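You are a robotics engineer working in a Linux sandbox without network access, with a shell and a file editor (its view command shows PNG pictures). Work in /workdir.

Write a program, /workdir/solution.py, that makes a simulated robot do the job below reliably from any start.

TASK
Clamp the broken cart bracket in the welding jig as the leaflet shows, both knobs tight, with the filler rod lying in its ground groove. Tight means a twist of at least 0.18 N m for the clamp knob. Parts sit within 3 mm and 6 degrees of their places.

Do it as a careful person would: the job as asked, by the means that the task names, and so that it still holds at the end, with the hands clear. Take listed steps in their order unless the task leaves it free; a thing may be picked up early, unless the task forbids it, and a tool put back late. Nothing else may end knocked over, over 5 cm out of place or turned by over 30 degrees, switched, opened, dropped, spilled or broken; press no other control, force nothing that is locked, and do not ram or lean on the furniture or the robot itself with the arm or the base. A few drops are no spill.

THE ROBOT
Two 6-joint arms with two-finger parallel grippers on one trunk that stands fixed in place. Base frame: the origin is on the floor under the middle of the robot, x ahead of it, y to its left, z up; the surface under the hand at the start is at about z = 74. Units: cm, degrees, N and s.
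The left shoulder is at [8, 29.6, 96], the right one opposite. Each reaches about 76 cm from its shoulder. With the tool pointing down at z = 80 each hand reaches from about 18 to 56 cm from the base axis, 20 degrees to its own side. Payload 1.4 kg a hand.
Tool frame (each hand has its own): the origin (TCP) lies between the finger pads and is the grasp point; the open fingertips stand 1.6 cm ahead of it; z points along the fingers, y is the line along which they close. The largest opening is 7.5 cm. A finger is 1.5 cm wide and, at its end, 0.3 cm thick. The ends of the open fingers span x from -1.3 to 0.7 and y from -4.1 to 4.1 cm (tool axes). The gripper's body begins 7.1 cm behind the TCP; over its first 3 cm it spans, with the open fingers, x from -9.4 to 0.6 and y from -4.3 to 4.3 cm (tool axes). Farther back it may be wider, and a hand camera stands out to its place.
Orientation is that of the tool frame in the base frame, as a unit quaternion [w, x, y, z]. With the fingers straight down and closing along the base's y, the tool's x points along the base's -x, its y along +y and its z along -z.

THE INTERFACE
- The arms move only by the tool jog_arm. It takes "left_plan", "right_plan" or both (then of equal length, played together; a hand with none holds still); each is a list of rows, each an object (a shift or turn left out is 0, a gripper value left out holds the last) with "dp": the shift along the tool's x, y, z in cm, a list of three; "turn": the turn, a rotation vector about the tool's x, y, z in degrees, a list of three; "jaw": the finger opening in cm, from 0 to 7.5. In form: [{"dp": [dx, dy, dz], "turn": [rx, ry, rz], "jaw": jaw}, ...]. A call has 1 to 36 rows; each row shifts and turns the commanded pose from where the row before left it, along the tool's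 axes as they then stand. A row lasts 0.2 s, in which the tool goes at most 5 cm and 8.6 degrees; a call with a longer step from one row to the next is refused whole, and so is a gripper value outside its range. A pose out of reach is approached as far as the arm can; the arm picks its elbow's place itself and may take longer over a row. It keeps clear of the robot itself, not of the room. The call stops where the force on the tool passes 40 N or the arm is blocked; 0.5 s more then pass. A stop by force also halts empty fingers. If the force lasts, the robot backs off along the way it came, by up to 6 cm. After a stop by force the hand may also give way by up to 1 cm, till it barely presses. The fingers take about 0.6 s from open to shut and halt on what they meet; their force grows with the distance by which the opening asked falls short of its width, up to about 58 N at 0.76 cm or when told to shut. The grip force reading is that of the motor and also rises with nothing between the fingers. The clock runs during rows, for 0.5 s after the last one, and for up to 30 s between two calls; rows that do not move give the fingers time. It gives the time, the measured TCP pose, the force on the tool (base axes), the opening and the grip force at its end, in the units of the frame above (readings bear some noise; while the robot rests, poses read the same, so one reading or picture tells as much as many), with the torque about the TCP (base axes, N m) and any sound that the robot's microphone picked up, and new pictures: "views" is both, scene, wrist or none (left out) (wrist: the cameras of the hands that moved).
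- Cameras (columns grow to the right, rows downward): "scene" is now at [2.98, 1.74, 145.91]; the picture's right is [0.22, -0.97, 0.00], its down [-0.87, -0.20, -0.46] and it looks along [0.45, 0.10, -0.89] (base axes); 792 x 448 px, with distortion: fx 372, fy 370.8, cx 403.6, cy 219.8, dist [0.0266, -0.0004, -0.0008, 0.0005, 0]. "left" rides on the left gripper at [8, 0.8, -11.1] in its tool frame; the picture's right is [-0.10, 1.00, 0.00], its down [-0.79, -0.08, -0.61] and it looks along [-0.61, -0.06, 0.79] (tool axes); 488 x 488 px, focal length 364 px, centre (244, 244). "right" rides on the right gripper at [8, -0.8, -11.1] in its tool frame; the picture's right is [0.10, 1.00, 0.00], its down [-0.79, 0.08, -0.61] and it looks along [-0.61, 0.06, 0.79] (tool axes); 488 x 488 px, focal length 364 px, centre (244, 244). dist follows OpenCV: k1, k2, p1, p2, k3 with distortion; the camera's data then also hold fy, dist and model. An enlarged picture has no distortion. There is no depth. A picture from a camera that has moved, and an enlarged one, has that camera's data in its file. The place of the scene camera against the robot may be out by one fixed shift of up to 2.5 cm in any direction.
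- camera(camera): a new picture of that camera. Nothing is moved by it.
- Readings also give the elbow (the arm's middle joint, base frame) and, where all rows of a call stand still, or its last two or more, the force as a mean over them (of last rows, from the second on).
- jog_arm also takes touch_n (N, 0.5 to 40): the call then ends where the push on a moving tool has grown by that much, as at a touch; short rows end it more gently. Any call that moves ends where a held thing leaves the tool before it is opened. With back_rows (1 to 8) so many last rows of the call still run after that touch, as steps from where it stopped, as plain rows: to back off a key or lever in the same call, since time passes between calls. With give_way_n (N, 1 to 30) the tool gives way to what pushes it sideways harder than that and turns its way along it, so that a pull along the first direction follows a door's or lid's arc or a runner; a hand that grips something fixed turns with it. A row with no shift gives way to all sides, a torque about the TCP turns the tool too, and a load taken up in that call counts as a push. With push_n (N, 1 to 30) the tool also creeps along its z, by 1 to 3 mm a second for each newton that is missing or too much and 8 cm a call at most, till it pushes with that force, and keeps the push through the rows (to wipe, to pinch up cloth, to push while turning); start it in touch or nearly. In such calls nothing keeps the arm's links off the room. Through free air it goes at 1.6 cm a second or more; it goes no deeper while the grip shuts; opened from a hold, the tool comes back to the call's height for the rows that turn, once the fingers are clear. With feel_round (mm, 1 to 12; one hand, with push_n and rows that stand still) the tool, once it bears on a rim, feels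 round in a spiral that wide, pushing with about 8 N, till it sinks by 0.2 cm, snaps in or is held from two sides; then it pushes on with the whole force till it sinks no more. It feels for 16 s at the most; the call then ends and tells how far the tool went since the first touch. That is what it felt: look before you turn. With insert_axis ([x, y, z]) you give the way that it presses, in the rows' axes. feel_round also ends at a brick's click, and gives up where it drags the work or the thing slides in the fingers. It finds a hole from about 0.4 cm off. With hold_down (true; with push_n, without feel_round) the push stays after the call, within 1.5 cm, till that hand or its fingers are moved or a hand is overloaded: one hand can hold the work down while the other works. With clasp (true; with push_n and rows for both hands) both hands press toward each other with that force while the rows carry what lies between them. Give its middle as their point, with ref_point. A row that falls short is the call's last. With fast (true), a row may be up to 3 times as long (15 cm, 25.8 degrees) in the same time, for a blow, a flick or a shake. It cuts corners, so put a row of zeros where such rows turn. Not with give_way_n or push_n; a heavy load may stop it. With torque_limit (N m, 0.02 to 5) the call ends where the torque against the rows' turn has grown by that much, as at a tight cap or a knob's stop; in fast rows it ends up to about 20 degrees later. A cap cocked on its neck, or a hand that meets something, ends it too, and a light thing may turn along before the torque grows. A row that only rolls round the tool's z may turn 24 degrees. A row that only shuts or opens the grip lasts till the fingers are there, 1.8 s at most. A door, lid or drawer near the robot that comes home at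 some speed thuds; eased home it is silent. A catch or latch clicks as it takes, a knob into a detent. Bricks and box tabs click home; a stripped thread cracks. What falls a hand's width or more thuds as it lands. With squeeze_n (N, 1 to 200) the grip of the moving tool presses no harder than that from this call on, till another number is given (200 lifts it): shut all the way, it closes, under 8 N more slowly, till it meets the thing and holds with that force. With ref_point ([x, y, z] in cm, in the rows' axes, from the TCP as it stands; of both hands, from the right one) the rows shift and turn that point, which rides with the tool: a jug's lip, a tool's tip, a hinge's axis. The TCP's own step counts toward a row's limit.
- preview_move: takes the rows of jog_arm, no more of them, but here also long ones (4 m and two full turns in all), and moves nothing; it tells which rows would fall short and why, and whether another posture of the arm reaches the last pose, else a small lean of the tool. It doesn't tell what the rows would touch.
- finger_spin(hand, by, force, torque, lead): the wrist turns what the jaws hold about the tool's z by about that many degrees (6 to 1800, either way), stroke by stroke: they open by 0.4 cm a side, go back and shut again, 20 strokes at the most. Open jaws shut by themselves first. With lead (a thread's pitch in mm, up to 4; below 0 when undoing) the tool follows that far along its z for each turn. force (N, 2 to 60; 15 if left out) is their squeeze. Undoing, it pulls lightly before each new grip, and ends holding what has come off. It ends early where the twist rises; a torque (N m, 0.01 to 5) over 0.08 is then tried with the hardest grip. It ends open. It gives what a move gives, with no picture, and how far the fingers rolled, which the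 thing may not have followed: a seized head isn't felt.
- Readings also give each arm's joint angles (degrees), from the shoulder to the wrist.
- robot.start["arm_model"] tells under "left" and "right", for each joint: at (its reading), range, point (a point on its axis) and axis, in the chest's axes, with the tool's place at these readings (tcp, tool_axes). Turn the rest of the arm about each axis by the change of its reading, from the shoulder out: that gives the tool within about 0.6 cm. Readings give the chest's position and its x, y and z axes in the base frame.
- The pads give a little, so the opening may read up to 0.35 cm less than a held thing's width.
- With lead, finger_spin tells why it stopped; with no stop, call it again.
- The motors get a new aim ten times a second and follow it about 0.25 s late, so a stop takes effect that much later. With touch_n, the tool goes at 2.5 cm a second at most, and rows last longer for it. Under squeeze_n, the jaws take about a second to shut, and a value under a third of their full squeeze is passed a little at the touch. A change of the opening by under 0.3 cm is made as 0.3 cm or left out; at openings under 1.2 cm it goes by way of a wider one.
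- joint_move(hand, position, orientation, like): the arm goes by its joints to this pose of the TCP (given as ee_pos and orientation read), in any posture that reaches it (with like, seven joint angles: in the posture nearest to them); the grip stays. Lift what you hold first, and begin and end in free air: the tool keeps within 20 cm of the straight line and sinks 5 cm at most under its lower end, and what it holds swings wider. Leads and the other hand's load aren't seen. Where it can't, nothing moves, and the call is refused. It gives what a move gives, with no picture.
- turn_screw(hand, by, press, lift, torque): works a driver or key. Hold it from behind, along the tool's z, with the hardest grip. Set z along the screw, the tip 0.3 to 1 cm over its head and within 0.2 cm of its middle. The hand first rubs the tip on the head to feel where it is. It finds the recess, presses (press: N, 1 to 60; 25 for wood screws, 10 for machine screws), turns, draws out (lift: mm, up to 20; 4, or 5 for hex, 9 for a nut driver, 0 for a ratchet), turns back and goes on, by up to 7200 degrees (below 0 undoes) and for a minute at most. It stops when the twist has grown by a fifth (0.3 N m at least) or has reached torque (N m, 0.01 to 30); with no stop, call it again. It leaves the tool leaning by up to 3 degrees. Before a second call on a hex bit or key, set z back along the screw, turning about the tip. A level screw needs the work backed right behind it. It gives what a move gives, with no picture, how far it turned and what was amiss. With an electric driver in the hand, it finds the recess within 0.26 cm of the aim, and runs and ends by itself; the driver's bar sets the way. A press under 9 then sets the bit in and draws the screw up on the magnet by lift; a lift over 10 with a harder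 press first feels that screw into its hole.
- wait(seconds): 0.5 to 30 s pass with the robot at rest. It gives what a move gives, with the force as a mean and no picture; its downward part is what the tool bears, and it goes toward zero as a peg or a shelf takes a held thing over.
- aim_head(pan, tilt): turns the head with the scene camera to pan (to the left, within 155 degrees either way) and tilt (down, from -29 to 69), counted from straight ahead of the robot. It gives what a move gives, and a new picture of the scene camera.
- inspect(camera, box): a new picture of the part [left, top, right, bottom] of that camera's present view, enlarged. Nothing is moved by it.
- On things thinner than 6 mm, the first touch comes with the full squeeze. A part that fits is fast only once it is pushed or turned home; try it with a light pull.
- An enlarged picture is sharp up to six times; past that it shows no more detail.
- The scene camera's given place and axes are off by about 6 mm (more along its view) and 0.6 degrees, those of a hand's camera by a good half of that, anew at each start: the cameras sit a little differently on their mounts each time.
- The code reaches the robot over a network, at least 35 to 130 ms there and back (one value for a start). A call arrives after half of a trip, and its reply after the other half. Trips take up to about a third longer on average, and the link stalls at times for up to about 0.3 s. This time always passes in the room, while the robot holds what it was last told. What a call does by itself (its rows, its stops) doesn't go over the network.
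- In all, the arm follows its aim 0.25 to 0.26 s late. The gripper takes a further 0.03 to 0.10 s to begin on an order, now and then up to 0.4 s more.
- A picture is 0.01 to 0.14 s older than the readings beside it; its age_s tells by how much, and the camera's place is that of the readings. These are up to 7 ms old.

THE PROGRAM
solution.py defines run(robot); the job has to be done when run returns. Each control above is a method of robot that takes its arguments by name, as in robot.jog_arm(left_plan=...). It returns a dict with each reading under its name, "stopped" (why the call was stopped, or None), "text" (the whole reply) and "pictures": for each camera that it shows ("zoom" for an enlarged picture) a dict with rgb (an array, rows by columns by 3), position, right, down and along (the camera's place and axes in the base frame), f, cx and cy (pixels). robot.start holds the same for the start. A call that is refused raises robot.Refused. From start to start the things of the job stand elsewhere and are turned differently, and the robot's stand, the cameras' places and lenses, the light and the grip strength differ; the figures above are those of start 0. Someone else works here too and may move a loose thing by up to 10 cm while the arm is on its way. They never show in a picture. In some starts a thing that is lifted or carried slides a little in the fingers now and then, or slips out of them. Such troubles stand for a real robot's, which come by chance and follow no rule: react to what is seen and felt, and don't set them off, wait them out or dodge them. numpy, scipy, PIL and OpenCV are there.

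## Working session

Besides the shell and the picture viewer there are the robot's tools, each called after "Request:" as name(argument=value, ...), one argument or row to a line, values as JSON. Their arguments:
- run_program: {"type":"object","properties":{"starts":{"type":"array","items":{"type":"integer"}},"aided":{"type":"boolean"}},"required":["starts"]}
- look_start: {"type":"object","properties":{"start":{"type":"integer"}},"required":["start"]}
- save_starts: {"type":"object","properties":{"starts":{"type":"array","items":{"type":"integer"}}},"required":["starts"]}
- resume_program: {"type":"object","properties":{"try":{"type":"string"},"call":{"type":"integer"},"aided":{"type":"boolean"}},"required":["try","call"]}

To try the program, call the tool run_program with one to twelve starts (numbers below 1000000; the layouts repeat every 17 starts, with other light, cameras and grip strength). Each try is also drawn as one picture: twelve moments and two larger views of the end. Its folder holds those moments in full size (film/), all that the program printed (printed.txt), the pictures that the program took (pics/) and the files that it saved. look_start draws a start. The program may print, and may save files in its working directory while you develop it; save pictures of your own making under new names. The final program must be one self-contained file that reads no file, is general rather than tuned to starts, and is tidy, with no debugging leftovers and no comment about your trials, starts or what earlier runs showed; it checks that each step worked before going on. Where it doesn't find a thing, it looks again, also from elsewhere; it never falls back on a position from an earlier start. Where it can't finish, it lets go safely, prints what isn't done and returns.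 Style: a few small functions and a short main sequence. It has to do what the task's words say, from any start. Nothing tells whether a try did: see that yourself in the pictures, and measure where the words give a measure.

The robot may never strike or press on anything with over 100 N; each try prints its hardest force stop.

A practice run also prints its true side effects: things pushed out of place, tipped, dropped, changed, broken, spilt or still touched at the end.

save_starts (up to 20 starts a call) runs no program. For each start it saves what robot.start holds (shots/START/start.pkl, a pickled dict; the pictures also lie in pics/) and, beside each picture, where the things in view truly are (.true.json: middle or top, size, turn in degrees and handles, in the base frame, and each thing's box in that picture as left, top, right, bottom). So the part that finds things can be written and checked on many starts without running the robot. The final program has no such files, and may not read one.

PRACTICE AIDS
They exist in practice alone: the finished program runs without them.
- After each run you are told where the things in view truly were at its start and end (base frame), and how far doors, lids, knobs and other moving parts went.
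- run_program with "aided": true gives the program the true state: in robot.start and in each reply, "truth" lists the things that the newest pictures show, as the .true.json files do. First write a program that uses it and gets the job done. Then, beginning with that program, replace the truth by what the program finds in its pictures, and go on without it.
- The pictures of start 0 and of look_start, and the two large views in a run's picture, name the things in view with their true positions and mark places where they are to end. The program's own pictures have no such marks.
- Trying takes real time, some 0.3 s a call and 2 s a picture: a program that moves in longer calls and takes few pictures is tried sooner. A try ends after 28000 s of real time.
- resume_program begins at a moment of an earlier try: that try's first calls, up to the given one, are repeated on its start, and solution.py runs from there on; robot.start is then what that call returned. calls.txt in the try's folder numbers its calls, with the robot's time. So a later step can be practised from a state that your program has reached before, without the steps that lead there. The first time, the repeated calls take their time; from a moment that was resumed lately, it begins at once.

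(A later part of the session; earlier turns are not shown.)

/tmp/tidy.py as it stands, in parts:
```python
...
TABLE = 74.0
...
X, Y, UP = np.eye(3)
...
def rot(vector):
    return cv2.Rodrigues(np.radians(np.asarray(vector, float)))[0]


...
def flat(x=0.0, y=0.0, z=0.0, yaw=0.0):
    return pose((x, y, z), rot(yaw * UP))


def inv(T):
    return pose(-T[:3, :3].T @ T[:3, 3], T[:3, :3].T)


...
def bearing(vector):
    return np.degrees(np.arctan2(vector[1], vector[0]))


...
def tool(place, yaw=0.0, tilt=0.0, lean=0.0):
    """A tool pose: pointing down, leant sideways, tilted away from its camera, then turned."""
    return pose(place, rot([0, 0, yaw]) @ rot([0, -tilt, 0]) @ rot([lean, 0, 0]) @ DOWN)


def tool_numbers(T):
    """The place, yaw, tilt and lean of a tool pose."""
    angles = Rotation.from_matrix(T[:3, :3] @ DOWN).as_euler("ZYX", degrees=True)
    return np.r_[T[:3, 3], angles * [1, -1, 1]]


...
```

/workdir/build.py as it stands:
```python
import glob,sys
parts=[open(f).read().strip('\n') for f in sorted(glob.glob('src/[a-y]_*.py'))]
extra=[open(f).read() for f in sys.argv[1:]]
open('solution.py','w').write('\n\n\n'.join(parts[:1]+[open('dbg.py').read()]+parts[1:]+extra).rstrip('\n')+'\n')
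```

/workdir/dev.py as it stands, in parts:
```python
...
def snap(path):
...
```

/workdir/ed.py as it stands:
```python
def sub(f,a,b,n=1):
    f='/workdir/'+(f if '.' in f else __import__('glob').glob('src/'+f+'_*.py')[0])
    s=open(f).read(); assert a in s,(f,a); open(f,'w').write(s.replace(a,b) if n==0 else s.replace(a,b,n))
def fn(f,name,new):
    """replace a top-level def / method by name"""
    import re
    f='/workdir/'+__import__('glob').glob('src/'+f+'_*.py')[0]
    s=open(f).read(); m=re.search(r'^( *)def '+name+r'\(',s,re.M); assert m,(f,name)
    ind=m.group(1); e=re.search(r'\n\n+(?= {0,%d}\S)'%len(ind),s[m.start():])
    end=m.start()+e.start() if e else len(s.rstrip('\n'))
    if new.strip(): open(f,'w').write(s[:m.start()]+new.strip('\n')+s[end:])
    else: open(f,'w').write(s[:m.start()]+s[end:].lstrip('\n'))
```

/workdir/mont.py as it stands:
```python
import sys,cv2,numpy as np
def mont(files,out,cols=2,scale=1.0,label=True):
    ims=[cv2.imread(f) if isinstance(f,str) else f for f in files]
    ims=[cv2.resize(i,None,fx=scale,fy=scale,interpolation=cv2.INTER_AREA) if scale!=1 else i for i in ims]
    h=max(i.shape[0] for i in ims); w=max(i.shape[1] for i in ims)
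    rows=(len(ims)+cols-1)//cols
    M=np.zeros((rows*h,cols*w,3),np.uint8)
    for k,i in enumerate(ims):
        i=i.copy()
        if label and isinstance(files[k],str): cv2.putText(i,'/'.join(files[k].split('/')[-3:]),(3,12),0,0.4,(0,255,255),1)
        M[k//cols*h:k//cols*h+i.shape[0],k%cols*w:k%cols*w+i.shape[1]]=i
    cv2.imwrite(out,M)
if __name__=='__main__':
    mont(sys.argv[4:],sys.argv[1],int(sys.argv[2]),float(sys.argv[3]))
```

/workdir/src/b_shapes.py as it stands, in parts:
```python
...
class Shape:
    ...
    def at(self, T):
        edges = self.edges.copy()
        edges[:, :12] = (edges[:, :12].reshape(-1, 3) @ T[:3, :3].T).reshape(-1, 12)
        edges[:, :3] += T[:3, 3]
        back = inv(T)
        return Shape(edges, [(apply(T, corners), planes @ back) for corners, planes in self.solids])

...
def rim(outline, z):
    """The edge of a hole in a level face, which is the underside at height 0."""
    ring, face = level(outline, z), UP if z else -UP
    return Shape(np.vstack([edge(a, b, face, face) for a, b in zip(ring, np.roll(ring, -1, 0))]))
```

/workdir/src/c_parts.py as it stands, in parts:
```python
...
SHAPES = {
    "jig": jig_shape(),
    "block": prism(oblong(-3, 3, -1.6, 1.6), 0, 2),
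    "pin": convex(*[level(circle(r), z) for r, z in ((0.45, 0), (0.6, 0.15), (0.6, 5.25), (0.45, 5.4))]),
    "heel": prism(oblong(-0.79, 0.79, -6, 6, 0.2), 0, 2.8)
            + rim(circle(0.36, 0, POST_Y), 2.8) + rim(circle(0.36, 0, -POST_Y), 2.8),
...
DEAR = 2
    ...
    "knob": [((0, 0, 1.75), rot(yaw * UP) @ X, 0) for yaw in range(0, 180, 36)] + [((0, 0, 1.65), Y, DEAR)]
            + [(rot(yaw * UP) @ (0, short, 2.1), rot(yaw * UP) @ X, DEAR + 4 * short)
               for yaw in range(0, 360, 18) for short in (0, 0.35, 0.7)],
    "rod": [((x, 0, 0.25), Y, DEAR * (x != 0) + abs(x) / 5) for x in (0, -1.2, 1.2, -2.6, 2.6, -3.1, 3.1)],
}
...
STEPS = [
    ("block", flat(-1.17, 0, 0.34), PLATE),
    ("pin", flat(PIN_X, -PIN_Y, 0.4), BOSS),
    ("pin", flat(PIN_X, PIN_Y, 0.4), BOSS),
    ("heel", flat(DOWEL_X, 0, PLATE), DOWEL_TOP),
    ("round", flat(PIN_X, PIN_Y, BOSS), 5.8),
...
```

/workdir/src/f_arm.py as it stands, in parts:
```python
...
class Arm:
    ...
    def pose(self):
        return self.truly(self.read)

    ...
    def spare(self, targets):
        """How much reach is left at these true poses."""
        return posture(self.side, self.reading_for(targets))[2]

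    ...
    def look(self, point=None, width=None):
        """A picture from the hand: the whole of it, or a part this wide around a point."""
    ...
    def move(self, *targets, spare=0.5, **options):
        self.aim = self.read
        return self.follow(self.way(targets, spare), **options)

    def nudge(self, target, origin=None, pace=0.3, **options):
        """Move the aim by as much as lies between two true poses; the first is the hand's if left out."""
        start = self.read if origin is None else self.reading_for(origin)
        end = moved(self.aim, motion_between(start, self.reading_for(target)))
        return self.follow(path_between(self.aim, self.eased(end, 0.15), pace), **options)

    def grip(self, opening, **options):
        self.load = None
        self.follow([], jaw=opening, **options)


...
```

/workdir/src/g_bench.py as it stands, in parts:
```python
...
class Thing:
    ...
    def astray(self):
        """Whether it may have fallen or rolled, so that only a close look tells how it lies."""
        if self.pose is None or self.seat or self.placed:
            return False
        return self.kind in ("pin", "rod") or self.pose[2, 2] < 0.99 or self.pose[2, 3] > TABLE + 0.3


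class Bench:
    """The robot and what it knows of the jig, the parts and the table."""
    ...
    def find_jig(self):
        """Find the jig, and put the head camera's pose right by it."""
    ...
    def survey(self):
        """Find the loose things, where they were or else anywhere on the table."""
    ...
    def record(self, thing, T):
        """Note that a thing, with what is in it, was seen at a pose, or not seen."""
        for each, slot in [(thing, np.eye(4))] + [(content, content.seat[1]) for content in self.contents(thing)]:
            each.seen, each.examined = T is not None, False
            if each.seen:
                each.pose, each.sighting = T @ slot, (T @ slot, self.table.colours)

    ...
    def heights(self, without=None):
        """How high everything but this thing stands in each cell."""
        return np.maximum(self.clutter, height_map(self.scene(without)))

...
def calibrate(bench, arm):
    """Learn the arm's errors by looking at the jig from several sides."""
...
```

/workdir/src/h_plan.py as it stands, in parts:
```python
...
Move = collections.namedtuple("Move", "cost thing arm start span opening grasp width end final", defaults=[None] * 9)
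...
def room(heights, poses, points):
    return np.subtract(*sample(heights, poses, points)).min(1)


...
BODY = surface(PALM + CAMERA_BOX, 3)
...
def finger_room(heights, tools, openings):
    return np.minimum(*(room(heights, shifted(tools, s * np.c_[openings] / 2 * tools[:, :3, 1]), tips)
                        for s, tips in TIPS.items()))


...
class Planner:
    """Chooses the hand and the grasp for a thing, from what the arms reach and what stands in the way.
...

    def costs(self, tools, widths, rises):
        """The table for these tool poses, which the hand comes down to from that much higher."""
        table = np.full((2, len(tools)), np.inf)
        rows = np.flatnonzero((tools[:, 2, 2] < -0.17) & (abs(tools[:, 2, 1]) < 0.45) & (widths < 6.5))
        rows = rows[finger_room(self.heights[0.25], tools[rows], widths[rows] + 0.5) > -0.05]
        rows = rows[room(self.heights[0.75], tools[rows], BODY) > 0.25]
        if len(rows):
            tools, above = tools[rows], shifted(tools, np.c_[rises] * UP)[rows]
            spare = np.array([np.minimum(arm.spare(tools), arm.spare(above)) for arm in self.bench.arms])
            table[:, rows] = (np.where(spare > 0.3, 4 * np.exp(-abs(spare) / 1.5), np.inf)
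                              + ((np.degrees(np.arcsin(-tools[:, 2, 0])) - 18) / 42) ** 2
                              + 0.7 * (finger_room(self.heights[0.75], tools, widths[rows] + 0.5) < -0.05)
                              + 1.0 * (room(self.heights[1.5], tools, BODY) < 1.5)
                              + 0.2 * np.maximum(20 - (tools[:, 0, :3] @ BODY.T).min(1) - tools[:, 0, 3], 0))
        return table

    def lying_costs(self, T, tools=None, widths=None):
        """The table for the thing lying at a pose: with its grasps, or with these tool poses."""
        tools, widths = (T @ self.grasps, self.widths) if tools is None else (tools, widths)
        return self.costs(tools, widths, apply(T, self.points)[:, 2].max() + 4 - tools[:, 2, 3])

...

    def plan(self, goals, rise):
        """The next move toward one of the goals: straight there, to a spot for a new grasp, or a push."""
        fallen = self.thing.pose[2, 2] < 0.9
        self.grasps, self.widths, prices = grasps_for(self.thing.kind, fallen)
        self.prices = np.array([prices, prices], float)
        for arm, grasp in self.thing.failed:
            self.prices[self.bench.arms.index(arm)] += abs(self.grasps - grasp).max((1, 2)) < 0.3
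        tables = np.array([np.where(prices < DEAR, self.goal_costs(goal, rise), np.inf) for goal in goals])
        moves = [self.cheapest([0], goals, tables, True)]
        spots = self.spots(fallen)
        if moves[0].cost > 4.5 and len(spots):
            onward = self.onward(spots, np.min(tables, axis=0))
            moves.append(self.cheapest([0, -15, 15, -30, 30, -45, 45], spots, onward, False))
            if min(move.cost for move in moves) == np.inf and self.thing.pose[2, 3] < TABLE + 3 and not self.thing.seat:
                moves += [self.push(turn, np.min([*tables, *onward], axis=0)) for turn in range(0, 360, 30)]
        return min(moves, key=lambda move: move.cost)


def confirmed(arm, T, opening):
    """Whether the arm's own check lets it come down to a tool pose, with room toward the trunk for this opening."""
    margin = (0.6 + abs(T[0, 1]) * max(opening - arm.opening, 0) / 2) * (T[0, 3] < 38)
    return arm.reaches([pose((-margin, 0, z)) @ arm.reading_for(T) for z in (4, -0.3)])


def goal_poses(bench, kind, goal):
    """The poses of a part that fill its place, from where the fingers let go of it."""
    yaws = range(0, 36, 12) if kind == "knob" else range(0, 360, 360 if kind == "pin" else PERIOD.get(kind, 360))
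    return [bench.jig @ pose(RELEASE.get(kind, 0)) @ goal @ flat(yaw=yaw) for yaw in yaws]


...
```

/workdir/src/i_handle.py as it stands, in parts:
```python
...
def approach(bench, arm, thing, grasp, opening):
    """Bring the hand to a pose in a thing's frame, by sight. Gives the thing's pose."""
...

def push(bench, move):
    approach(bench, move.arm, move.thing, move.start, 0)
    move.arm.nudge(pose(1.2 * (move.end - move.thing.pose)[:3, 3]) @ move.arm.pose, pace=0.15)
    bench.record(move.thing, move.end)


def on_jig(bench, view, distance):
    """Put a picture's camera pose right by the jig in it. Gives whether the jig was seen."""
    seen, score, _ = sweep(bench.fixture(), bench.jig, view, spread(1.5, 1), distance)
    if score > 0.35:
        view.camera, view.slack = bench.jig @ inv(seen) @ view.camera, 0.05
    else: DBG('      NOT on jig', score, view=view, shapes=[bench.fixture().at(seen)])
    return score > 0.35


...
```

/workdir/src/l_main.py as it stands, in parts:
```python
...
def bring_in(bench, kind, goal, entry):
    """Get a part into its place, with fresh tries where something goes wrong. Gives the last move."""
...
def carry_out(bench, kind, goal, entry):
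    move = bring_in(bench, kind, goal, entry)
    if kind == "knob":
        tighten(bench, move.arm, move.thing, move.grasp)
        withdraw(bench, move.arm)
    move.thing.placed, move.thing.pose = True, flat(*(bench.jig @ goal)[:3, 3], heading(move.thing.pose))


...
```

```bash
cd /workdir && cat > e1.py <<'EOF'
from ed import *
sub('c','''
            + [(rot(yaw * UP) @ (0, short, 2.1), rot(yaw * UP) @ X, DEAR + 4 * short)
               for yaw in range(0, 360, 18) for short in (0, 0.35, 0.7)],''',',')
sub('h','def costs(self, tools, widths, rises):','def costs(self, tools, widths, rises, lean=0.45):')
sub('h','(abs(tools[:, 2, 1]) < 0.45)','(abs(tools[:, 2, 1]) < lean)')
sub('h','''    def plan(self, goals, rise):
        """The next move toward one of the goals: straight there, to a spot for a new grasp, or a push."""''','''    def pull(self, arm, side, remaining):
        """The move that draws a far knob nearer by its rim. On its side the hand reaches farthest."""
        T = self.thing.pose
        out = flat(*T[:3, 3], bearing(T[:3, 3] - arm.base))
        tools = np.array([out @ tool((-back, 0, 2.5), -90 * side, 0, 68 * side) for back in (3.4, 1.8, 6, 9, 12)])
        end = pose(-8 * out[:3, 0]) @ T
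        cost = self.costs(tools, np.full(len(tools), 2.5), 5, 1)[self.bench.arms.index(arm)].max()
        cost += 1 + (self.lying_costs(end) + self.prices + remaining).min()
        if cost < np.inf and confirmed(arm, tools[1], 3):
            return Move(cost, self.thing, arm, inv(T) @ tools[0], opening=3, end=end)
        return Move(np.inf)

    def plan(self, goals, rise):
        """The next move toward one of the goals: straight there, to a spot for a new grasp, a pull or a push."""''')
sub('h','''            if min(move.cost for move in moves) == np.inf and self.thing.pose[2, 3] < TABLE + 3 and not self.thing.seat:
                moves += [self.push(turn, np.min([*tables, *onward], axis=0)) for turn in range(0, 360, 30)]''','''            remaining = np.min([*tables, *onward], axis=0)
            if self.thing.kind == "knob" and not self.thing.astray():
                moves += [self.pull(arm, side, remaining) for arm in self.bench.arms for side in (1, -1)]
            if min(move.cost for move in moves) == np.inf and self.thing.pose[2, 3] < TABLE + 3 and not self.thing.seat:
                moves += [self.push(turn, remaining) for turn in range(0, 360, 30)]''')
sub('i','''def on_jig(''','''def pull(bench, move):
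    """Slip a finger under the lobes of a knob, pinch them and draw the knob back over the table."""
    arm, way = move.arm, (move.end - move.thing.pose)[:3, 3]
    approach(bench, arm, move.thing, move.start, move.opening)
    for share, opening in ((-0.2, 0), (1, move.opening)):
        arm.nudge(pose(share * way) @ arm.pose, pace=0.15)
        DBG('   pull', tool_numbers(arm.pose), arm.force, arm.opening, view=arm.look(), shapes=[])
        arm.grip(opening)
        DBG('   pull', tool_numbers(arm.pose), arm.force, arm.opening, view=arm.look(), shapes=[])
    arm.nudge(pose(0.3 * way) @ arm.pose)
    bench.record(move.thing, move.end)


def on_jig(''')
sub('l','''        push(bench, move)
''','''        (pull if move.opening else push)(bench, move)
''')
EOF
python3 e1.py && cat > t47.py <<'EOF'
from dev import *
import sys
def DBG(*a,**k): print(*a)
for run in ('037_start200','037_start217','037_start234','037_start251'):
    for f in sorted(glob.glob(f'runs/{run}/snap_*plan*')):
        b,kind,goal,entry=snap(f)
        if kind!='knob' or sum(t.placed for t in b.things if t.kind=='knob')<1: continue
        t=[t for t in b.things if t.kind=='knob' and not t.placed][0]
        goals=goal_poses(b,kind,goal)
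        p=Planner(b,t); m=p.plan(goals,entry+1.5+TABLE-goals[0][2,3])
        print(f,t.pose[:3,3],m.cost,m.arm and m.arm.name,m.arm and tool_numbers(t.pose@m.start),m.opening)
        for side in (1,-1):
            arm=b.arms[1]; T=t.pose
            out = flat(*T[:3, 3], bearing(T[:3, 3] - arm.base))
            tools = np.array([out @ tool((-back, 0, 2.5), -90 * side, 0, 68 * side) for back in (3.4, 1.8, 6, 9, 12)])
            print('  ',side,p.costs(tools,np.full(5,2.5),5,1)[1],arm.spare(tools),finger_room(p.heights[0.25],tools,np.full(5,3)),room(p.heights[0.75],tools,BODY))
EOF
python3 t47.py
```

```text
runs/037_start200/snap_0636_plan.pkl [ 77.51 -22.31  74.  ] 6.404476283322496 right [ 74.13 -22.68  76.5  -83.87   0.    68.  ] 3
   1 [1.29 1.48 1.23 1.23 1.23] [5.45 3.9  6.58 6.6  6.62] [0.32 0.32 0.32 0.32 0.32] [0.39 0.39 0.39 0.39 0.39]
   -1 [1.3  1.51 1.29 1.29 1.29] [5.32 3.77 5.39 5.42 5.45] [0.22 0.22 0.22 0.22 0.22] [0.39 0.39 0.39 0.39 0.39]
runs/037_start200/snap_0687_plan.pkl [ 79.3  -21.82  74.  ] 6.6761277325034385 right [ 75.92 -22.2   76.5  -83.63  -0.    68.  ] 3
   1 [1.53 2.16 1.25 1.23 1.23] [3.67 2.11 6.19 6.59 6.61] [0.32 0.32 0.32 0.32 0.32] [0.39 0.39 0.39 0.39 0.39]
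   -1 [1.56 2.25 1.3  1.29 1.29] [3.54 1.99 5.37 5.4  5.43] [0.22 0.22 0.22 0.22 0.22] [0.39 0.39 0.39 0.39 0.39]
runs/037_start200/snap_0719_plan.pkl [ 79.3  -21.82  74.  ] 6.669849492051724 right [ 75.92 -22.2   76.5  -83.63  -0.    68.  ] 3
   1 [1.53 2.16 1.25 1.23 1.23] [3.67 2.12 6.19 6.59 6.61] [0.32 0.32 0.32 0.32 0.32] [0.39 0.39 0.39 0.39 0.39]
   -1 [1.56 2.24 1.3  1.29 1.29] [3.54 1.99 5.37 5.4  5.43] [0.22 0.22 0.22 0.22 0.22] [0.39 0.39 0.39 0.39 0.39]
runs/037_start200/snap_0758_plan.pkl [ 79.3  -21.82  74.  ] 6.6717647527987225 right [ 75.92 -22.2   76.5  -83.63   0.    68.  ] 3
   1 [1.53 2.16 1.25 1.23 1.23] [3.67 2.12 6.19 6.59 6.61] [0.32 0.32 0.32 0.32 0.32] [0.39 0.39 0.39 0.39 0.39]
   -1 [1.56 2.24 1.3  1.29 1.29] [3.54 1.99 5.37 5.4  5.43] [0.22 0.22 0.22 0.22 0.22] [0.39 0.39 0.39 0.39 0.39]
runs/037_start200/snap_0790_plan.pkl [ 79.3  -21.82  74.  ] 6.672011719665038 right [ 75.92 -22.2   76.5  -83.63  -0.    68.  ] 3
   1 [1.53 2.16 1.25 1.23 1.23] [3.67 2.12 6.19 6.59 6.61] [0.32 0.32 0.32 0.32 0.32] [0.39 0.39 0.39 0.39 0.39]
   -1 [1.56 2.25 1.3  1.29 1.29] [3.54 1.99 5.37 5.4  5.43] [0.22 0.22 0.22 0.22 0.22] [0.39 0.39 0.39 0.39 0.39]
runs/037_start217/snap_0646_plan.pkl [ 76.76 -20.43  74.  ] 6.552626565647731 right [ 73.39 -20.88  76.5   97.71   0.   -68.  ] 3
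   1 [1.32 1.58 1.23 1.23 1.23] [5.05 3.47 6.78 6.81 6.84] [0.32 0.32 0.32 0.32 0.32] [0.39 0.39 0.39 0.39 0.39]
   -1 [1.31 1.53 1.31 1.31 1.31] [5.15 3.69 5.17 5.18 5.2 ] [0.22 0.22 0.22 0.22 0.22] [0.39 0.39 0.39 0.39 0.39]
runs/037_start217/snap_0734_plan.pkl [ 85.88 -20.74  75.35] inf None None None
   1 [ inf  inf  inf 1.29 0.33] [-3.69 -5.26 -1.15  1.93  4.93] [1.67 1.67 1.67 1.67 1.67] [1.73 1.73 1.73 1.73 1.73]
   -1 [ inf  inf  inf 1.14 0.31] [-3.5  -5.07 -0.94  2.14  5.15] [1.57 1.57 1.57 1.57 1.57] [-29.51 -29.51   1.73   1.73   1.73]
runs/037_start217/snap_0766_plan.pkl [ 87.53 -20.23  74.8 ] inf None None None
   1 [ inf  inf  inf  inf 1.68] [-5.44 -7.01 -2.9   0.06  3.13] [1.13 1.13 1.13 1.13 1.13] [  1.19 -30.83   1.19   1.19   1.19]
   -1 [ inf  inf  inf  inf 1.61] [-5.25 -6.83 -2.7   0.29  3.35] [1.02 1.02 1.02 1.02 1.02] [-30.05 -38.03 -30.05   1.19   1.19]
runs/037_start217/snap_0784_plan.pkl [ 87.38 -20.25  74.92] inf None None None
   1 [ inf  inf  inf  inf 1.63] [-5.27 -6.84 -2.73  0.25  3.31] [1.24 1.24 1.24 1.24 1.24] [  1.31 -30.71   1.31   1.31   1.31]
   -1 [ inf  inf  inf 4.1  1.56] [-5.09 -6.66 -2.53  0.48  3.53] [1.14 1.14 1.14 1.14 1.14] [-29.93 -37.91 -29.93   1.31   1.31]
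runs/037_start217/snap_0795_plan.pkl [ 87.39 -20.25  74.92] inf None None None
   1 [ inf  inf  inf  inf 1.63] [-5.28 -6.85 -2.74  0.24  3.3 ] [1.24 1.24 1.24 1.24 1.24] [  1.31 -30.71   1.31   1.31   1.31]
   -1 [ inf  inf  inf 4.12 1.57] [-5.09 -6.67 -2.54  0.47  3.52] [1.14 1.14 1.14 1.14 1.14] [-29.93 -37.91 -29.93   1.31   1.31]
runs/037_start234/snap_0610_plan.pkl [ 77.64 -21.18  74.  ] 6.400191466329911 right [ 74.26 -21.6   76.5   97.02   0.   -68.  ] 3
   1 [1.3  1.52 1.23 1.23 1.23] [5.25 3.7  6.72 6.75 6.79] [0.32 0.32 0.32 0.32 0.32] [0.38 0.38 0.38 0.38 0.38]
   -1 [1.31 1.47 1.31 1.3  1.3 ] [5.23 3.95 5.24 5.26 5.28] [0.22 0.22 0.22 0.22 0.22] [0.38 0.38 0.38 0.38 0.38]
runs/037_start234/snap_0661_plan.pkl [ 81.01 -23.53  74.  ] 8.32918859118472 right [ 77.63 -23.82  76.5   94.93  -0.   -68.  ] 3
   1 [2.13 3.87 1.36 1.23 1.23] [2.17 0.6  4.7  6.72 6.75] [0.32 0.32 0.32 0.32 0.32] [0.39 0.39 0.39 0.39 0.39]
   -1 [1.99 3.48 1.33 1.31 1.3 ] [2.41 0.83 4.95 5.24 5.25] [0.22 0.22 0.22 0.22 0.22] [0.39 0.39 0.39 0.39 0.39]
runs/037_start234/snap_0693_plan.pkl [ 81.01 -23.53  74.  ] 8.332315396946695 right [ 77.63 -23.83  76.5   94.93  -0.   -68.  ] 3
   1 [2.13 3.87 1.36 1.23 1.23] [2.17 0.6  4.7  6.72 6.75] [0.32 0.32 0.32 0.32 0.32] [0.39 0.39 0.39 0.39 0.39]
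   -1 [1.99 3.48 1.33 1.31 1.3 ] [2.41 0.83 4.95 5.24 5.25] [0.22 0.22 0.22 0.22 0.22] [0.39 0.39 0.39 0.39 0.39]
runs/037_start234/snap_0725_plan.pkl [ 81.01 -23.53  74.  ] 8.324111848985797 right [ 77.63 -23.82  76.5   94.93  -0.   -68.  ] 3
   1 [2.13 3.87 1.36 1.23 1.23] [2.17 0.6  4.7  6.72 6.75] [0.32 0.32 0.32 0.32 0.32] [0.39 0.39 0.39 0.39 0.39]
   -1 [1.99 3.48 1.33 1.31 1.3 ] [2.41 0.83 4.95 5.24 5.25] [0.22 0.22 0.22 0.22 0.22] [0.39 0.39 0.39 0.39 0.39]
runs/037_start234/snap_0757_plan.pkl [ 81.01 -23.53  74.  ] 8.324587948258303 right [ 77.62 -23.82  76.5   94.93  -0.   -68.  ] 3
   1 [2.13 3.87 1.36 1.23 1.23] [2.17 0.6  4.7  6.72 6.75] [0.32 0.32 0.32 0.32 0.32] [0.39 0.39 0.39 0.39 0.39]
   -1 [1.99 3.48 1.33 1.31 1.3 ] [2.41 0.83 4.95 5.24 5.25] [0.22 0.22 0.22 0.22 0.22] [0.39 0.39 0.39 0.39 0.39]
runs/037_start251/snap_0647_plan.pkl [ 75.49 -22.14  74.  ] 6.513928618511153 right [ 72.11 -22.52  76.5  -83.54  -0.    68.  ] 3
   1 [1.31 1.54 1.23 1.23 1.23] [5.2  3.64 6.64 6.66 6.69] [0.32 0.32 0.32 0.32 0.32] [0.39 0.39 0.39 0.39 0.39]
   -1 [1.31 1.55 1.3  1.3  1.3 ] [5.16 3.6  5.3  5.32 5.35] [0.22 0.22 0.22 0.22 0.22] [0.39 0.39 0.39 0.39 0.39]
runs/037_start251/snap_0698_plan.pkl [ 83.   -20.16  74.  ] inf None None None
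   1 [ inf  inf  inf 1.67 1.25] [-2.33 -3.89  0.21  3.15  6.07] [0.32 0.32 0.32 0.32 0.32] [  0.39 -31.42   0.39   0.39   0.39]
   -1 [ inf  inf  inf 1.68 1.3 ] [-2.35 -3.91  0.19  3.12  5.28] [0.22 0.22 0.22 0.22 0.22] [-36.43 -38.83 -30.85   0.39   0.39]
runs/037_start251/snap_0709_plan.pkl [ 83.   -20.16  74.  ] inf None None None
   1 [ inf  inf  inf 1.67 1.25] [-2.32 -3.88  0.22  3.15  6.07] [0.32 0.32 0.32 0.32 0.32] [  0.39 -31.42   0.39   0.39   0.39]
   -1 [ inf  inf  inf 1.68 1.3 ] [-2.35 -3.91  0.19  3.13  5.28] [0.22 0.22 0.22 0.22 0.22] [-36.43 -38.83 -30.85   0.39   0.39]
runs/037_start251/snap_0734_plan.pkl [ 83.   -20.16  74.  ] inf None None None
   1 [ inf  inf  inf 1.67 1.25] [-2.33 -3.89  0.21  3.15  6.07] [0.32 0.32 0.32 0.32 0.32] [  0.39 -31.42   0.39   0.39   0.39]
   -1 [ inf  inf  inf 1.68 1.3 ] [-2.35 -3.91  0.18  3.12  5.28] [0.22 0.22 0.22 0.22 0.22] [-36.43 -38.83 -30.85   0.39   0.39]
runs/037_start251/snap_0759_plan.pkl [ 83.   -20.16  74.  ] inf None None None
   1 [ inf  inf  inf 1.67 1.25] [-2.32 -3.89  0.21  3.15  6.07] [0.32 0.32 0.32 0.32 0.32] [  0.39 -31.42   0.39   0.39   0.39]
   -1 [ inf  inf  inf 1.68 1.3 ] [-2.35 -3.91  0.19  3.12  5.28] [0.22 0.22 0.22 0.22 0.22] [-36.43 -38.83 -30.85   0.39   0.39]
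```

```bash
cd /workdir && cat > x11.py <<'EOF'
@logged
def run(robot):
    bench = Bench(robot)
    for arm in bench.arms:
        arm.move(arm.home, rest=4)
    bench.find_jig()
    for arm in bench.arms:
        calibrate(bench, arm)
    carry_out(bench, *STEPS[3])
    bench.survey()
    near = min((t for t in bench.things if t.kind == "knob" and t.seen), key=lambda t: t.pose[0, 3])
    near.kind = "other"; near.placed = True
    bench.fixture = lambda without=None: sum((t.shape.at(inv(bench.jig) @ t.pose) for t in bench.things if t.placed and t is not without and t is not near), SHAPES["jig"])
    bring_in(bench, *STEPS[9])
EOF
python3 build.py x11.py
```

```text
(no output)
```

Request:
run_program(
  starts=[200,217,234,251],
)

```text
start 200: the program ran to its end; ended at 202 s after 123 calls; force stops 0; side effects: none; picture: runs/039_start200/film.png
truly, at the start (base frame, cm): backing block middle [36.0, 11.5, 75.0], turned -6.0 degrees; heel bar middle [55.7, -26.8, 75.4], turned 36.0 degrees; locating pin middle [64.2, 24.6, 77.2], turned -91.0 degrees; locating pin middle [64.1, 20.2, 77.2], turned -91.0 degrees; round bracket half middle [52.8, 35.6, 75.0], turned 85.0 degrees; square bracket half middle [41.9, -22.7, 75.0], turned 15.0 degrees; clamp strap middle [46.4, 23.4, 74.5], turned 26.0 degrees; clamp strap middle [37.3, 21.3, 74.5], turned -59.0 degrees; filler rod middle [42.3, -12.5, 75.6], turned -54.0 degrees; clamp knob middle [75.7, -21.7, 75.1], turned 129.0 degrees; clamp knob middle [39.7, 2.4, 75.1], turned -84.0 degrees; drink holder middle [37.5, -48.8, 76.8], turned -90.0 degrees; console lid middle [46.5, -44.5, 75.2], turned -90.0 degrees; stem cap middle [36.5, -60.5, 74.7], turned -90.0 degrees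; ball cup middle [54.5, -40.5, 75.1], turned -90.0 degrees; ball cup middle [54.5, -47.1, 75.1], turned -90.0 degrees
truly, at the end (base frame, cm): backing block middle [36.0, 11.5, 75.0], turned -6.0 degrees; heel bar middle [58.3, 2.0, 77.0], turned -91.0 degrees; locating pin middle [64.2, 24.6, 77.2], turned -91.0 degrees; locating pin middle [64.1, 20.2, 77.2], turned -91.0 degrees; round bracket half middle [52.8, 35.6, 75.0], turned 85.0 degrees; square bracket half middle [41.9, -22.7, 75.0], turned 15.0 degrees; clamp strap middle [46.4, 23.4, 74.5], turned 26.0 degrees; clamp strap middle [37.3, 21.3, 74.5], turned -59.0 degrees; filler rod middle [42.3, -12.5, 75.6], turned -54.0 degrees; clamp knob middle [75.7, -21.7, 75.1], turned 129.0 degrees; clamp knob middle [39.7, 2.4, 75.1], turned -84.0 degrees; drink holder middle [37.5, -48.8, 76.8], turned -90.0 degrees; rod rest middle [42.3, -12.5, 74.8], turned -54.0 degrees; console lid middle [46.5, -44.5, 75.2], turned -90.0 degrees
  File "solution.py", line 143, in run
    try: f(robot)
         ~^^^^^^^
  File "solution.py", line 1853, in run
    bring_in(bench, *STEPS[9])
    ~~~~~~~~^^^^^^^^^^^^^^^^^^
  File "solution.py", line 1802, in bring_in
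    move = advance(bench, kind, goal, entry)
  File "solution.py", line 1752, in advance
    SNAP('plan', bench, kind, goal, entry, big=True)
    ~~~~^^^^^^^^^^^^^^^^^^^^^^^^^^^^^^^^^^^^^^^^^^^^
  File "solution.py", line 161, in SNAP
    p=_P(f); p.big=big; p.dump(objects)
                        ~~~~~~^^^^^^^^^
AttributeError: Can't get local object 'run.<locals>.<lambda>'

start 217: the program ran to its end; ended at 205 s after 125 calls; force stops 0; side effects: none; picture: runs/039_start217/film.png
truly, at the start (base frame, cm): backing block middle [36.0, 11.6, 75.0], turned -6.0 degrees; heel bar middle [55.7, -26.7, 75.4], turned 36.0 degrees; locating pin middle [64.2, 24.6, 77.2], turned -91.0 degrees; locating pin middle [64.1, 20.2, 77.2], turned -91.0 degrees; round bracket half middle [52.8, 35.7, 75.0], turned 85.0 degrees; square bracket half middle [41.9, -22.7, 75.0], turned 15.0 degrees; clamp strap middle [46.4, 23.4, 74.5], turned 26.0 degrees; clamp strap middle [37.3, 21.3, 74.5], turned -59.0 degrees; filler rod middle [42.4, -12.5, 75.6], turned -54.0 degrees; clamp knob middle [75.7, -21.6, 75.1], turned 129.0 degrees; clamp knob middle [39.7, 2.5, 75.1], turned -84.0 degrees; drink holder middle [37.5, -48.8, 76.8], turned -90.0 degrees; console lid middle [46.5, -44.5, 75.2], turned -90.0 degrees; stem cap middle [36.5, -60.5, 74.7], turned -90.0 degrees; ball cup middle [54.5, -40.5, 75.1], turned -90.0 degrees; ball cup middle [54.5, -47.1, 75.1], turned -90.0 degrees
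truly, at the end (base frame, cm): backing block middle [36.0, 11.6, 75.0], turned -6.0 degrees; heel bar middle [58.3, 2.0, 77.0], turned -90.0 degrees; locating pin middle [64.2, 24.6, 77.2], turned -91.0 degrees; locating pin middle [64.1, 20.2, 77.2], turned -91.0 degrees; round bracket half middle [52.8, 35.7, 75.0], turned 85.0 degrees; square bracket half middle [41.9, -22.7, 75.0], turned 15.0 degrees; clamp strap middle [46.4, 23.4, 74.5], turned 26.0 degrees; clamp strap middle [37.3, 21.3, 74.5], turned -59.0 degrees; filler rod middle [42.4, -12.5, 75.6], turned -54.0 degrees; clamp knob middle [75.7, -21.6, 75.1], turned 129.0 degrees; clamp knob middle [39.7, 2.5, 75.1], turned -84.0 degrees; drink holder middle [37.5, -48.8, 76.8], turned -90.0 degrees; console lid middle [46.5, -44.5, 75.2], turned -90.0 degrees; rod rest middle [42.4, -12.5, 74.8], turned -54.0 degrees
  File "solution.py", line 143, in run
    try: f(robot)
         ~^^^^^^^
  File "solution.py", line 1853, in run
    bring_in(bench, *STEPS[9])
    ~~~~~~~~^^^^^^^^^^^^^^^^^^
  File "solution.py", line 1802, in bring_in
    move = advance(bench, kind, goal, entry)
  File "solution.py", line 1752, in advance
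    SNAP('plan', bench, kind, goal, entry, big=True)
    ~~~~^^^^^^^^^^^^^^^^^^^^^^^^^^^^^^^^^^^^^^^^^^^^
  File "solution.py", line 161, in SNAP
    p=_P(f); p.big=big; p.dump(objects)
                        ~~~~~~^^^^^^^^^
AttributeError: Can't get local object 'run.<locals>.<lambda>'

start 234: the program ran to its end; ended at 201 s after 128 calls; force stops 0; side effects: none; picture: runs/039_start234/film.png
truly, at the start (base frame, cm): backing block middle [36.0, 11.5, 75.0], turned -6.0 degrees; heel bar middle [55.7, -26.8, 75.4], turned 36.0 degrees; locating pin middle [64.2, 24.6, 77.2], turned -91.0 degrees; locating pin middle [64.1, 20.2, 77.2], turned -91.0 degrees; round bracket half middle [52.8, 35.6, 75.0], turned 85.0 degrees; square bracket half middle [41.9, -22.7, 75.0], turned 15.0 degrees; clamp strap middle [46.4, 23.4, 74.5], turned 26.0 degrees; clamp strap middle [37.3, 21.3, 74.5], turned -59.0 degrees; filler rod middle [42.3, -12.5, 75.6], turned -54.0 degrees; clamp knob middle [39.7, 2.4, 75.1], turned -84.0 degrees; rod rest middle [42.3, -12.5, 74.8], turned -54.0 degrees
truly, at the end (base frame, cm): backing block middle [36.0, 11.5, 75.0], turned -6.0 degrees; heel bar middle [58.3, 2.0, 77.0], turned -90.0 degrees; locating pin middle [64.2, 24.6, 77.2], turned -91.0 degrees; locating pin middle [64.1, 20.2, 77.2], turned -91.0 degrees; round bracket half middle [52.8, 35.6, 75.0], turned 85.0 degrees; square bracket half middle [41.9, -22.7, 75.0], turned 15.0 degrees; clamp strap middle [46.4, 23.4, 74.5], turned 26.0 degrees; clamp strap middle [37.3, 21.3, 74.5], turned -59.0 degrees; filler rod middle [42.3, -12.5, 75.6], turned -54.0 degrees; clamp knob middle [75.7, -21.7, 75.1], turned 129.0 degrees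; clamp knob middle [39.7, 2.4, 75.1], turned -84.0 degrees; drink holder middle [37.5, -48.8, 76.8], turned -90.0 degrees; console lid middle [46.5, -44.5, 75.2], turned -90.0 degrees; rod rest middle [42.3, -12.5, 74.8], turned -54.0 degrees
  File "solution.py", line 143, in run
    try: f(robot)
         ~^^^^^^^
  File "solution.py", line 1853, in run
    bring_in(bench, *STEPS[9])
    ~~~~~~~~^^^^^^^^^^^^^^^^^^
  File "solution.py", line 1802, in bring_in
    move = advance(bench, kind, goal, entry)
  File "solution.py", line 1752, in advance
    SNAP('plan', bench, kind, goal, entry, big=True)
    ~~~~^^^^^^^^^^^^^^^^^^^^^^^^^^^^^^^^^^^^^^^^^^^^
  File "solution.py", line 161, in SNAP
    p=_P(f); p.big=big; p.dump(objects)
                        ~~~~~~^^^^^^^^^
AttributeError: Can't get local object 'run.<locals>.<lambda>'

start 251: the program ran to its end; ended at 194 s after 124 calls; force stops 0; side effects: none; picture: runs/039_start251/film.png
truly, at the start (base frame, cm): backing block middle [36.0, 11.5, 75.0], turned -6.0 degrees; heel bar middle [55.7, -26.8, 75.4], turned 36.0 degrees; locating pin middle [64.2, 24.6, 77.2], turned -91.0 degrees; locating pin middle [64.1, 20.2, 77.2], turned -91.0 degrees; round bracket half middle [52.8, 35.6, 75.0], turned 85.0 degrees; square bracket half middle [41.9, -22.7, 75.0], turned 15.0 degrees; clamp strap middle [46.4, 23.4, 74.5], turned 26.0 degrees; clamp strap middle [37.3, 21.3, 74.5], turned -59.0 degrees; filler rod middle [42.3, -12.5, 75.6], turned -54.0 degrees; clamp knob middle [75.7, -21.7, 75.1], turned 129.0 degrees; clamp knob middle [39.7, 2.4, 75.1], turned -84.0 degrees; drink holder middle [37.5, -48.8, 76.8], turned -90.0 degrees; console lid middle [46.5, -44.5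, 75.2], turned -90.0 degrees; stem cap middle [36.5, -60.5, 74.7], turned -90.0 degrees; ball cup middle [54.5, -40.5, 75.1], turned -90.0 degrees; ball cup middle [54.5, -47.1, 75.1], turned -90.0 degrees
truly, at the end (base frame, cm): backing block middle [36.0, 11.5, 75.0], turned -6.0 degrees; heel bar middle [58.3, 2.0, 77.0], turned -89.0 degrees; locating pin middle [64.2, 24.6, 77.2], turned -91.0 degrees; locating pin middle [64.1, 20.2, 77.2], turned -91.0 degrees; round bracket half middle [52.8, 35.6, 75.0], turned 85.0 degrees; square bracket half middle [41.9, -22.7, 75.0], turned 15.0 degrees; clamp strap middle [46.4, 23.4, 74.5], turned 26.0 degrees; clamp strap middle [37.3, 21.3, 74.5], turned -59.0 degrees; filler rod middle [42.3, -12.5, 75.6], turned -54.0 degrees; clamp knob middle [75.7, -21.7, 75.1], turned 129.0 degrees; clamp knob middle [39.7, 2.4, 75.1], turned -84.0 degrees; drink holder middle [37.5, -48.8, 76.8], turned -90.0 degrees; console lid middle [46.5, -44.5, 75.2], turned -90.0 degrees; rod rest middle [42.3, -12.5, 74.8], turned -54.0 degrees
  File "solution.py", line 143, in run
    try: f(robot)
         ~^^^^^^^
  File "solution.py", line 1853, in run
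    bring_in(bench, *STEPS[9])
    ~~~~~~~~^^^^^^^^^^^^^^^^^^
  File "solution.py", line 1802, in bring_in
    move = advance(bench, kind, goal, entry)
  File "solution.py", line 1752, in advance
    SNAP('plan', bench, kind, goal, entry, big=True)
    ~~~~^^^^^^^^^^^^^^^^^^^^^^^^^^^^^^^^^^^^^^^^^^^^
  File "solution.py", line 161, in SNAP
    p=_P(f); p.big=big; p.dump(objects)
                        ~~~~~~^^^^^^^^^
AttributeError: Can't get local object 'run.<locals>.<lambda>'
```

```bash
cd /workdir && cat > x11.py <<'EOF'
_candidates = candidates
_FAR = []
def candidates(bench, kind):
    things = _candidates(bench, kind)
    if kind == "knob":
        if not _FAR:
            _FAR.append(max(things, key=lambda t: t.pose[0, 3]))
        return [t for t in things if t is _FAR[0]] or things
    return things

@logged
def run(robot):
    bench = Bench(robot)
    for arm in bench.arms:
        arm.move(arm.home, rest=4)
    bench.find_jig()
    for arm in bench.arms:
        calibrate(bench, arm)
    carry_out(bench, *STEPS[3])
    bring_in(bench, *STEPS[9])
EOF
python3 build.py x11.py
```

```text
(no output)
```

Request:
run_program(
  starts=[200,217,234,251],
)

```text
start 200: the program ran to its end; ended at 319 s after 203 calls; force stops 0; side effects: none; picture: runs/040_start200/film.png
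truly, at the start (base frame, cm): backing block middle [36.0, 11.5, 75.0], turned -6.0 degrees; heel bar middle [55.7, -26.8, 75.4], turned 36.0 degrees; locating pin middle [64.2, 24.6, 77.2], turned -91.0 degrees; locating pin middle [64.1, 20.2, 77.2], turned -91.0 degrees; round bracket half middle [52.8, 35.6, 75.0], turned 85.0 degrees; square bracket half middle [41.9, -22.7, 75.0], turned 15.0 degrees; clamp strap middle [46.4, 23.4, 74.5], turned 26.0 degrees; clamp strap middle [37.3, 21.3, 74.5], turned -59.0 degrees; filler rod middle [42.3, -12.5, 75.6], turned -54.0 degrees; clamp knob middle [75.7, -21.7, 75.1], turned 129.0 degrees; clamp knob middle [39.7, 2.4, 75.1], turned -84.0 degrees; drink holder middle [37.5, -48.8, 76.8], turned -90.0 degrees; console lid middle [46.5, -44.5, 75.2], turned -90.0 degrees; stem cap middle [36.5, -60.5, 74.7], turned -90.0 degrees; ball cup middle [54.5, -40.5, 75.1], turned -90.0 degrees; ball cup middle [54.5, -47.1, 75.1], turned -90.0 degrees
truly, at the end (base frame, cm): backing block middle [36.0, 11.5, 75.0], turned -6.0 degrees; heel bar middle [58.3, 2.0, 77.0], turned -90.0 degrees; locating pin middle [64.2, 24.6, 77.2], turned -91.0 degrees; locating pin middle [64.1, 20.2, 77.2], turned -91.0 degrees; round bracket half middle [52.8, 35.6, 75.0], turned 85.0 degrees; square bracket half middle [41.9, -22.7, 75.0], turned 15.0 degrees; clamp strap middle [46.4, 23.4, 74.5], turned 26.0 degrees; clamp strap middle [37.3, 21.3, 74.5], turned -59.0 degrees; filler rod middle [42.3, -12.5, 75.6], turned -54.0 degrees; clamp knob middle [55.8, -2.2, 81.2], turned 12.0 degrees; clamp knob middle [39.7, 2.4, 75.1], turned -84.0 degrees; rod rest middle [42.3, -12.5, 74.8], turned -54.0 degrees; pin block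 middle [64.1, 22.4, 75.1], turned -91.0 degrees; weld set-up leaflet middle [84.0, 7.2, 87.3], turned -99.0 degrees; golf ball middle [62.5, -40.7, 77.0], turned -90.0 degrees; console lid middle [46.5, -44.5, 75.2], turned -90.0 degrees

start 217: the program ran to its end; ended at 464 s after 302 calls; force stops 0; side effects: none; picture: runs/040_start217/film.png
truly, at the start (base frame, cm): backing block middle [36.0, 11.6, 75.0], turned -6.0 degrees; heel bar middle [55.7, -26.7, 75.4], turned 36.0 degrees; locating pin middle [64.2, 24.6, 77.2], turned -91.0 degrees; locating pin middle [64.1, 20.2, 77.2], turned -91.0 degrees; round bracket half middle [52.8, 35.7, 75.0], turned 85.0 degrees; square bracket half middle [41.9, -22.7, 75.0], turned 15.0 degrees; clamp strap middle [46.4, 23.4, 74.5], turned 26.0 degrees; clamp strap middle [37.3, 21.3, 74.5], turned -59.0 degrees; filler rod middle [42.4, -12.5, 75.6], turned -54.0 degrees; clamp knob middle [75.7, -21.6, 75.1], turned 129.0 degrees; clamp knob middle [39.7, 2.5, 75.1], turned -84.0 degrees; drink holder middle [37.5, -48.8, 76.8], turned -90.0 degrees; console lid middle [46.5, -44.5, 75.2], turned -90.0 degrees; stem cap middle [36.5, -60.5, 74.7], turned -90.0 degrees; ball cup middle [54.5, -40.5, 75.1], turned -90.0 degrees; ball cup middle [54.5, -47.1, 75.1], turned -90.0 degrees
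truly, at the end (base frame, cm): backing block middle [36.0, 11.6, 75.0], turned -6.0 degrees; heel bar middle [58.3, 2.0, 77.0], turned -90.0 degrees; locating pin middle [64.2, 24.6, 77.2], turned -91.0 degrees; locating pin middle [64.1, 20.2, 77.2], turned -91.0 degrees; round bracket half middle [52.8, 35.7, 75.0], turned 85.0 degrees; square bracket half middle [41.9, -22.7, 75.0], turned 15.0 degrees; clamp strap middle [46.4, 23.4, 74.5], turned 26.0 degrees; clamp strap middle [37.3, 21.3, 74.5], turned -59.0 degrees; filler rod middle [42.4, -12.5, 75.6], turned -54.0 degrees; clamp knob middle [55.8, -2.2, 81.2], turned 11.0 degrees; clamp knob middle [39.7, 2.5, 75.1], turned -84.0 degrees; rod rest middle [42.4, -12.5, 74.8], turned -54.0 degrees; pin block middle [64.1, 22.4, 75.1], turned -91.0 degrees; weld set-up leaflet middle [84.0, 7.3, 87.3], turned -99.0 degrees; golf ball middle [62.5, -40.7, 77.0], turned -90.0 degrees; console lid middle [46.5, -44.5, 75.2], turned -90.0 degrees

start 234: the program ran to its end; ended at 303 s after 217 calls; force stops 0; side effects: none; picture: runs/040_start234/film.png
truly, at the start (base frame, cm): backing block middle [36.0, 11.5, 75.0], turned -6.0 degrees; heel bar middle [55.7, -26.8, 75.4], turned 36.0 degrees; locating pin middle [64.2, 24.6, 77.2], turned -91.0 degrees; locating pin middle [64.1, 20.2, 77.2], turned -91.0 degrees; round bracket half middle [52.8, 35.6, 75.0], turned 85.0 degrees; square bracket half middle [41.9, -22.7, 75.0], turned 15.0 degrees; clamp strap middle [46.4, 23.4, 74.5], turned 26.0 degrees; clamp strap middle [37.3, 21.3, 74.5], turned -59.0 degrees; filler rod middle [42.3, -12.5, 75.6], turned -54.0 degrees; clamp knob middle [39.7, 2.4, 75.1],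 turned -84.0 degrees; rod rest middle [42.3, -12.5, 74.8], turned -54.0 degrees
truly, at the end (base frame, cm): backing block middle [36.0, 11.5, 75.0], turned -6.0 degrees; heel bar middle [58.3, 2.0, 77.0], turned -90.0 degrees; locating pin middle [64.2, 24.6, 77.2], turned -91.0 degrees; locating pin middle [64.1, 20.2, 77.2], turned -91.0 degrees; round bracket half middle [52.8, 35.6, 75.0], turned 85.0 degrees; square bracket half middle [41.9, -22.7, 75.0], turned 15.0 degrees; clamp strap middle [46.4, 23.4, 74.5], turned 26.0 degrees; clamp strap middle [37.3, 21.3, 74.5], turned -59.0 degrees; filler rod middle [42.3, -12.5, 75.6], turned -54.0 degrees; clamp knob middle [55.8, -2.2, 81.2], turned 12.0 degrees; clamp knob middle [39.7, 2.4, 75.1], turned -84.0 degrees; rod rest middle [42.3, -12.5, 74.8], turned -54.0 degrees; pin block middle [64.1, 22.4, 75.1], turned -91.0 degrees; weld set-up leaflet middle [84.0, 7.2, 87.3], turned -99.0 degrees; golf ball middle [62.5, -40.7, 77.0], turned -90.0 degrees; console lid middle [46.5, -44.5, 75.2], turned -90.0 degrees

start 251: the program ran to its end; ended at 338 s after 222 calls; force stops 0; side effects: none; picture: runs/040_start251/film.png
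truly, at the start (base frame, cm): backing block middle [36.0, 11.5, 75.0], turned -6.0 degrees; heel bar middle [55.7, -26.8, 75.4], turned 36.0 degrees; locating pin middle [64.2, 24.6, 77.2], turned -91.0 degrees; locating pin middle [64.1, 20.2, 77.2], turned -91.0 degrees; round bracket half middle [52.8, 35.6, 75.0], turned 85.0 degrees; square bracket half middle [41.9, -22.7, 75.0], turned 15.0 degrees; clamp strap middle [46.4, 23.4, 74.5], turned 26.0 degrees; clamp strap middle [37.3, 21.3, 74.5], turned -59.0 degrees; filler rod middle [42.3, -12.5, 75.6], turned -54.0 degrees; clamp knob middle [75.7, -21.7, 75.1], turned 129.0 degrees; clamp knob middle [39.7, 2.4, 75.1], turned -84.0 degrees; drink holder middle [37.5, -48.8, 76.8], turned -90.0 degrees; console lid middle [46.5, -44.5, 75.2], turned -90.0 degrees; stem cap middle [36.5, -60.5, 74.7], turned -90.0 degrees; ball cup middle [54.5, -40.5, 75.1], turned -90.0 degrees; ball cup middle [54.5, -47.1, 75.1], turned -90.0 degrees
truly, at the end (base frame, cm): backing block middle [36.0, 11.5, 75.0], turned -6.0 degrees; heel bar middle [58.3, 2.0, 77.0], turned -90.0 degrees; locating pin middle [64.2, 24.6, 77.2], turned -91.0 degrees; locating pin middle [64.1, 20.2, 77.2], turned -91.0 degrees; round bracket half middle [52.8, 35.6, 75.0], turned 85.0 degrees; square bracket half middle [41.9, -22.7, 75.0], turned 15.0 degrees; clamp strap middle [46.4, 23.4, 74.5], turned 26.0 degrees; clamp strap middle [37.3, 21.3, 74.5], turned -59.0 degrees; filler rod middle [42.3, -12.5, 75.6], turned -54.0 degrees; clamp knob middle [55.8, -2.2, 81.2], turned 12.0 degrees; clamp knob middle [39.7, 2.4, 75.1], turned -84.0 degrees; rod rest middle [42.3, -12.5, 74.8], turned -54.0 degrees; pin block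 middle [64.1, 22.4, 75.1], turned -91.0 degrees; weld set-up leaflet middle [84.0, 7.2, 87.3], turned -99.0 degrees; golf ball middle [62.5, -40.7, 77.0], turned -90.0 degrees; console lid middle [46.5, -44.5, 75.2], turned -90.0 degrees
```

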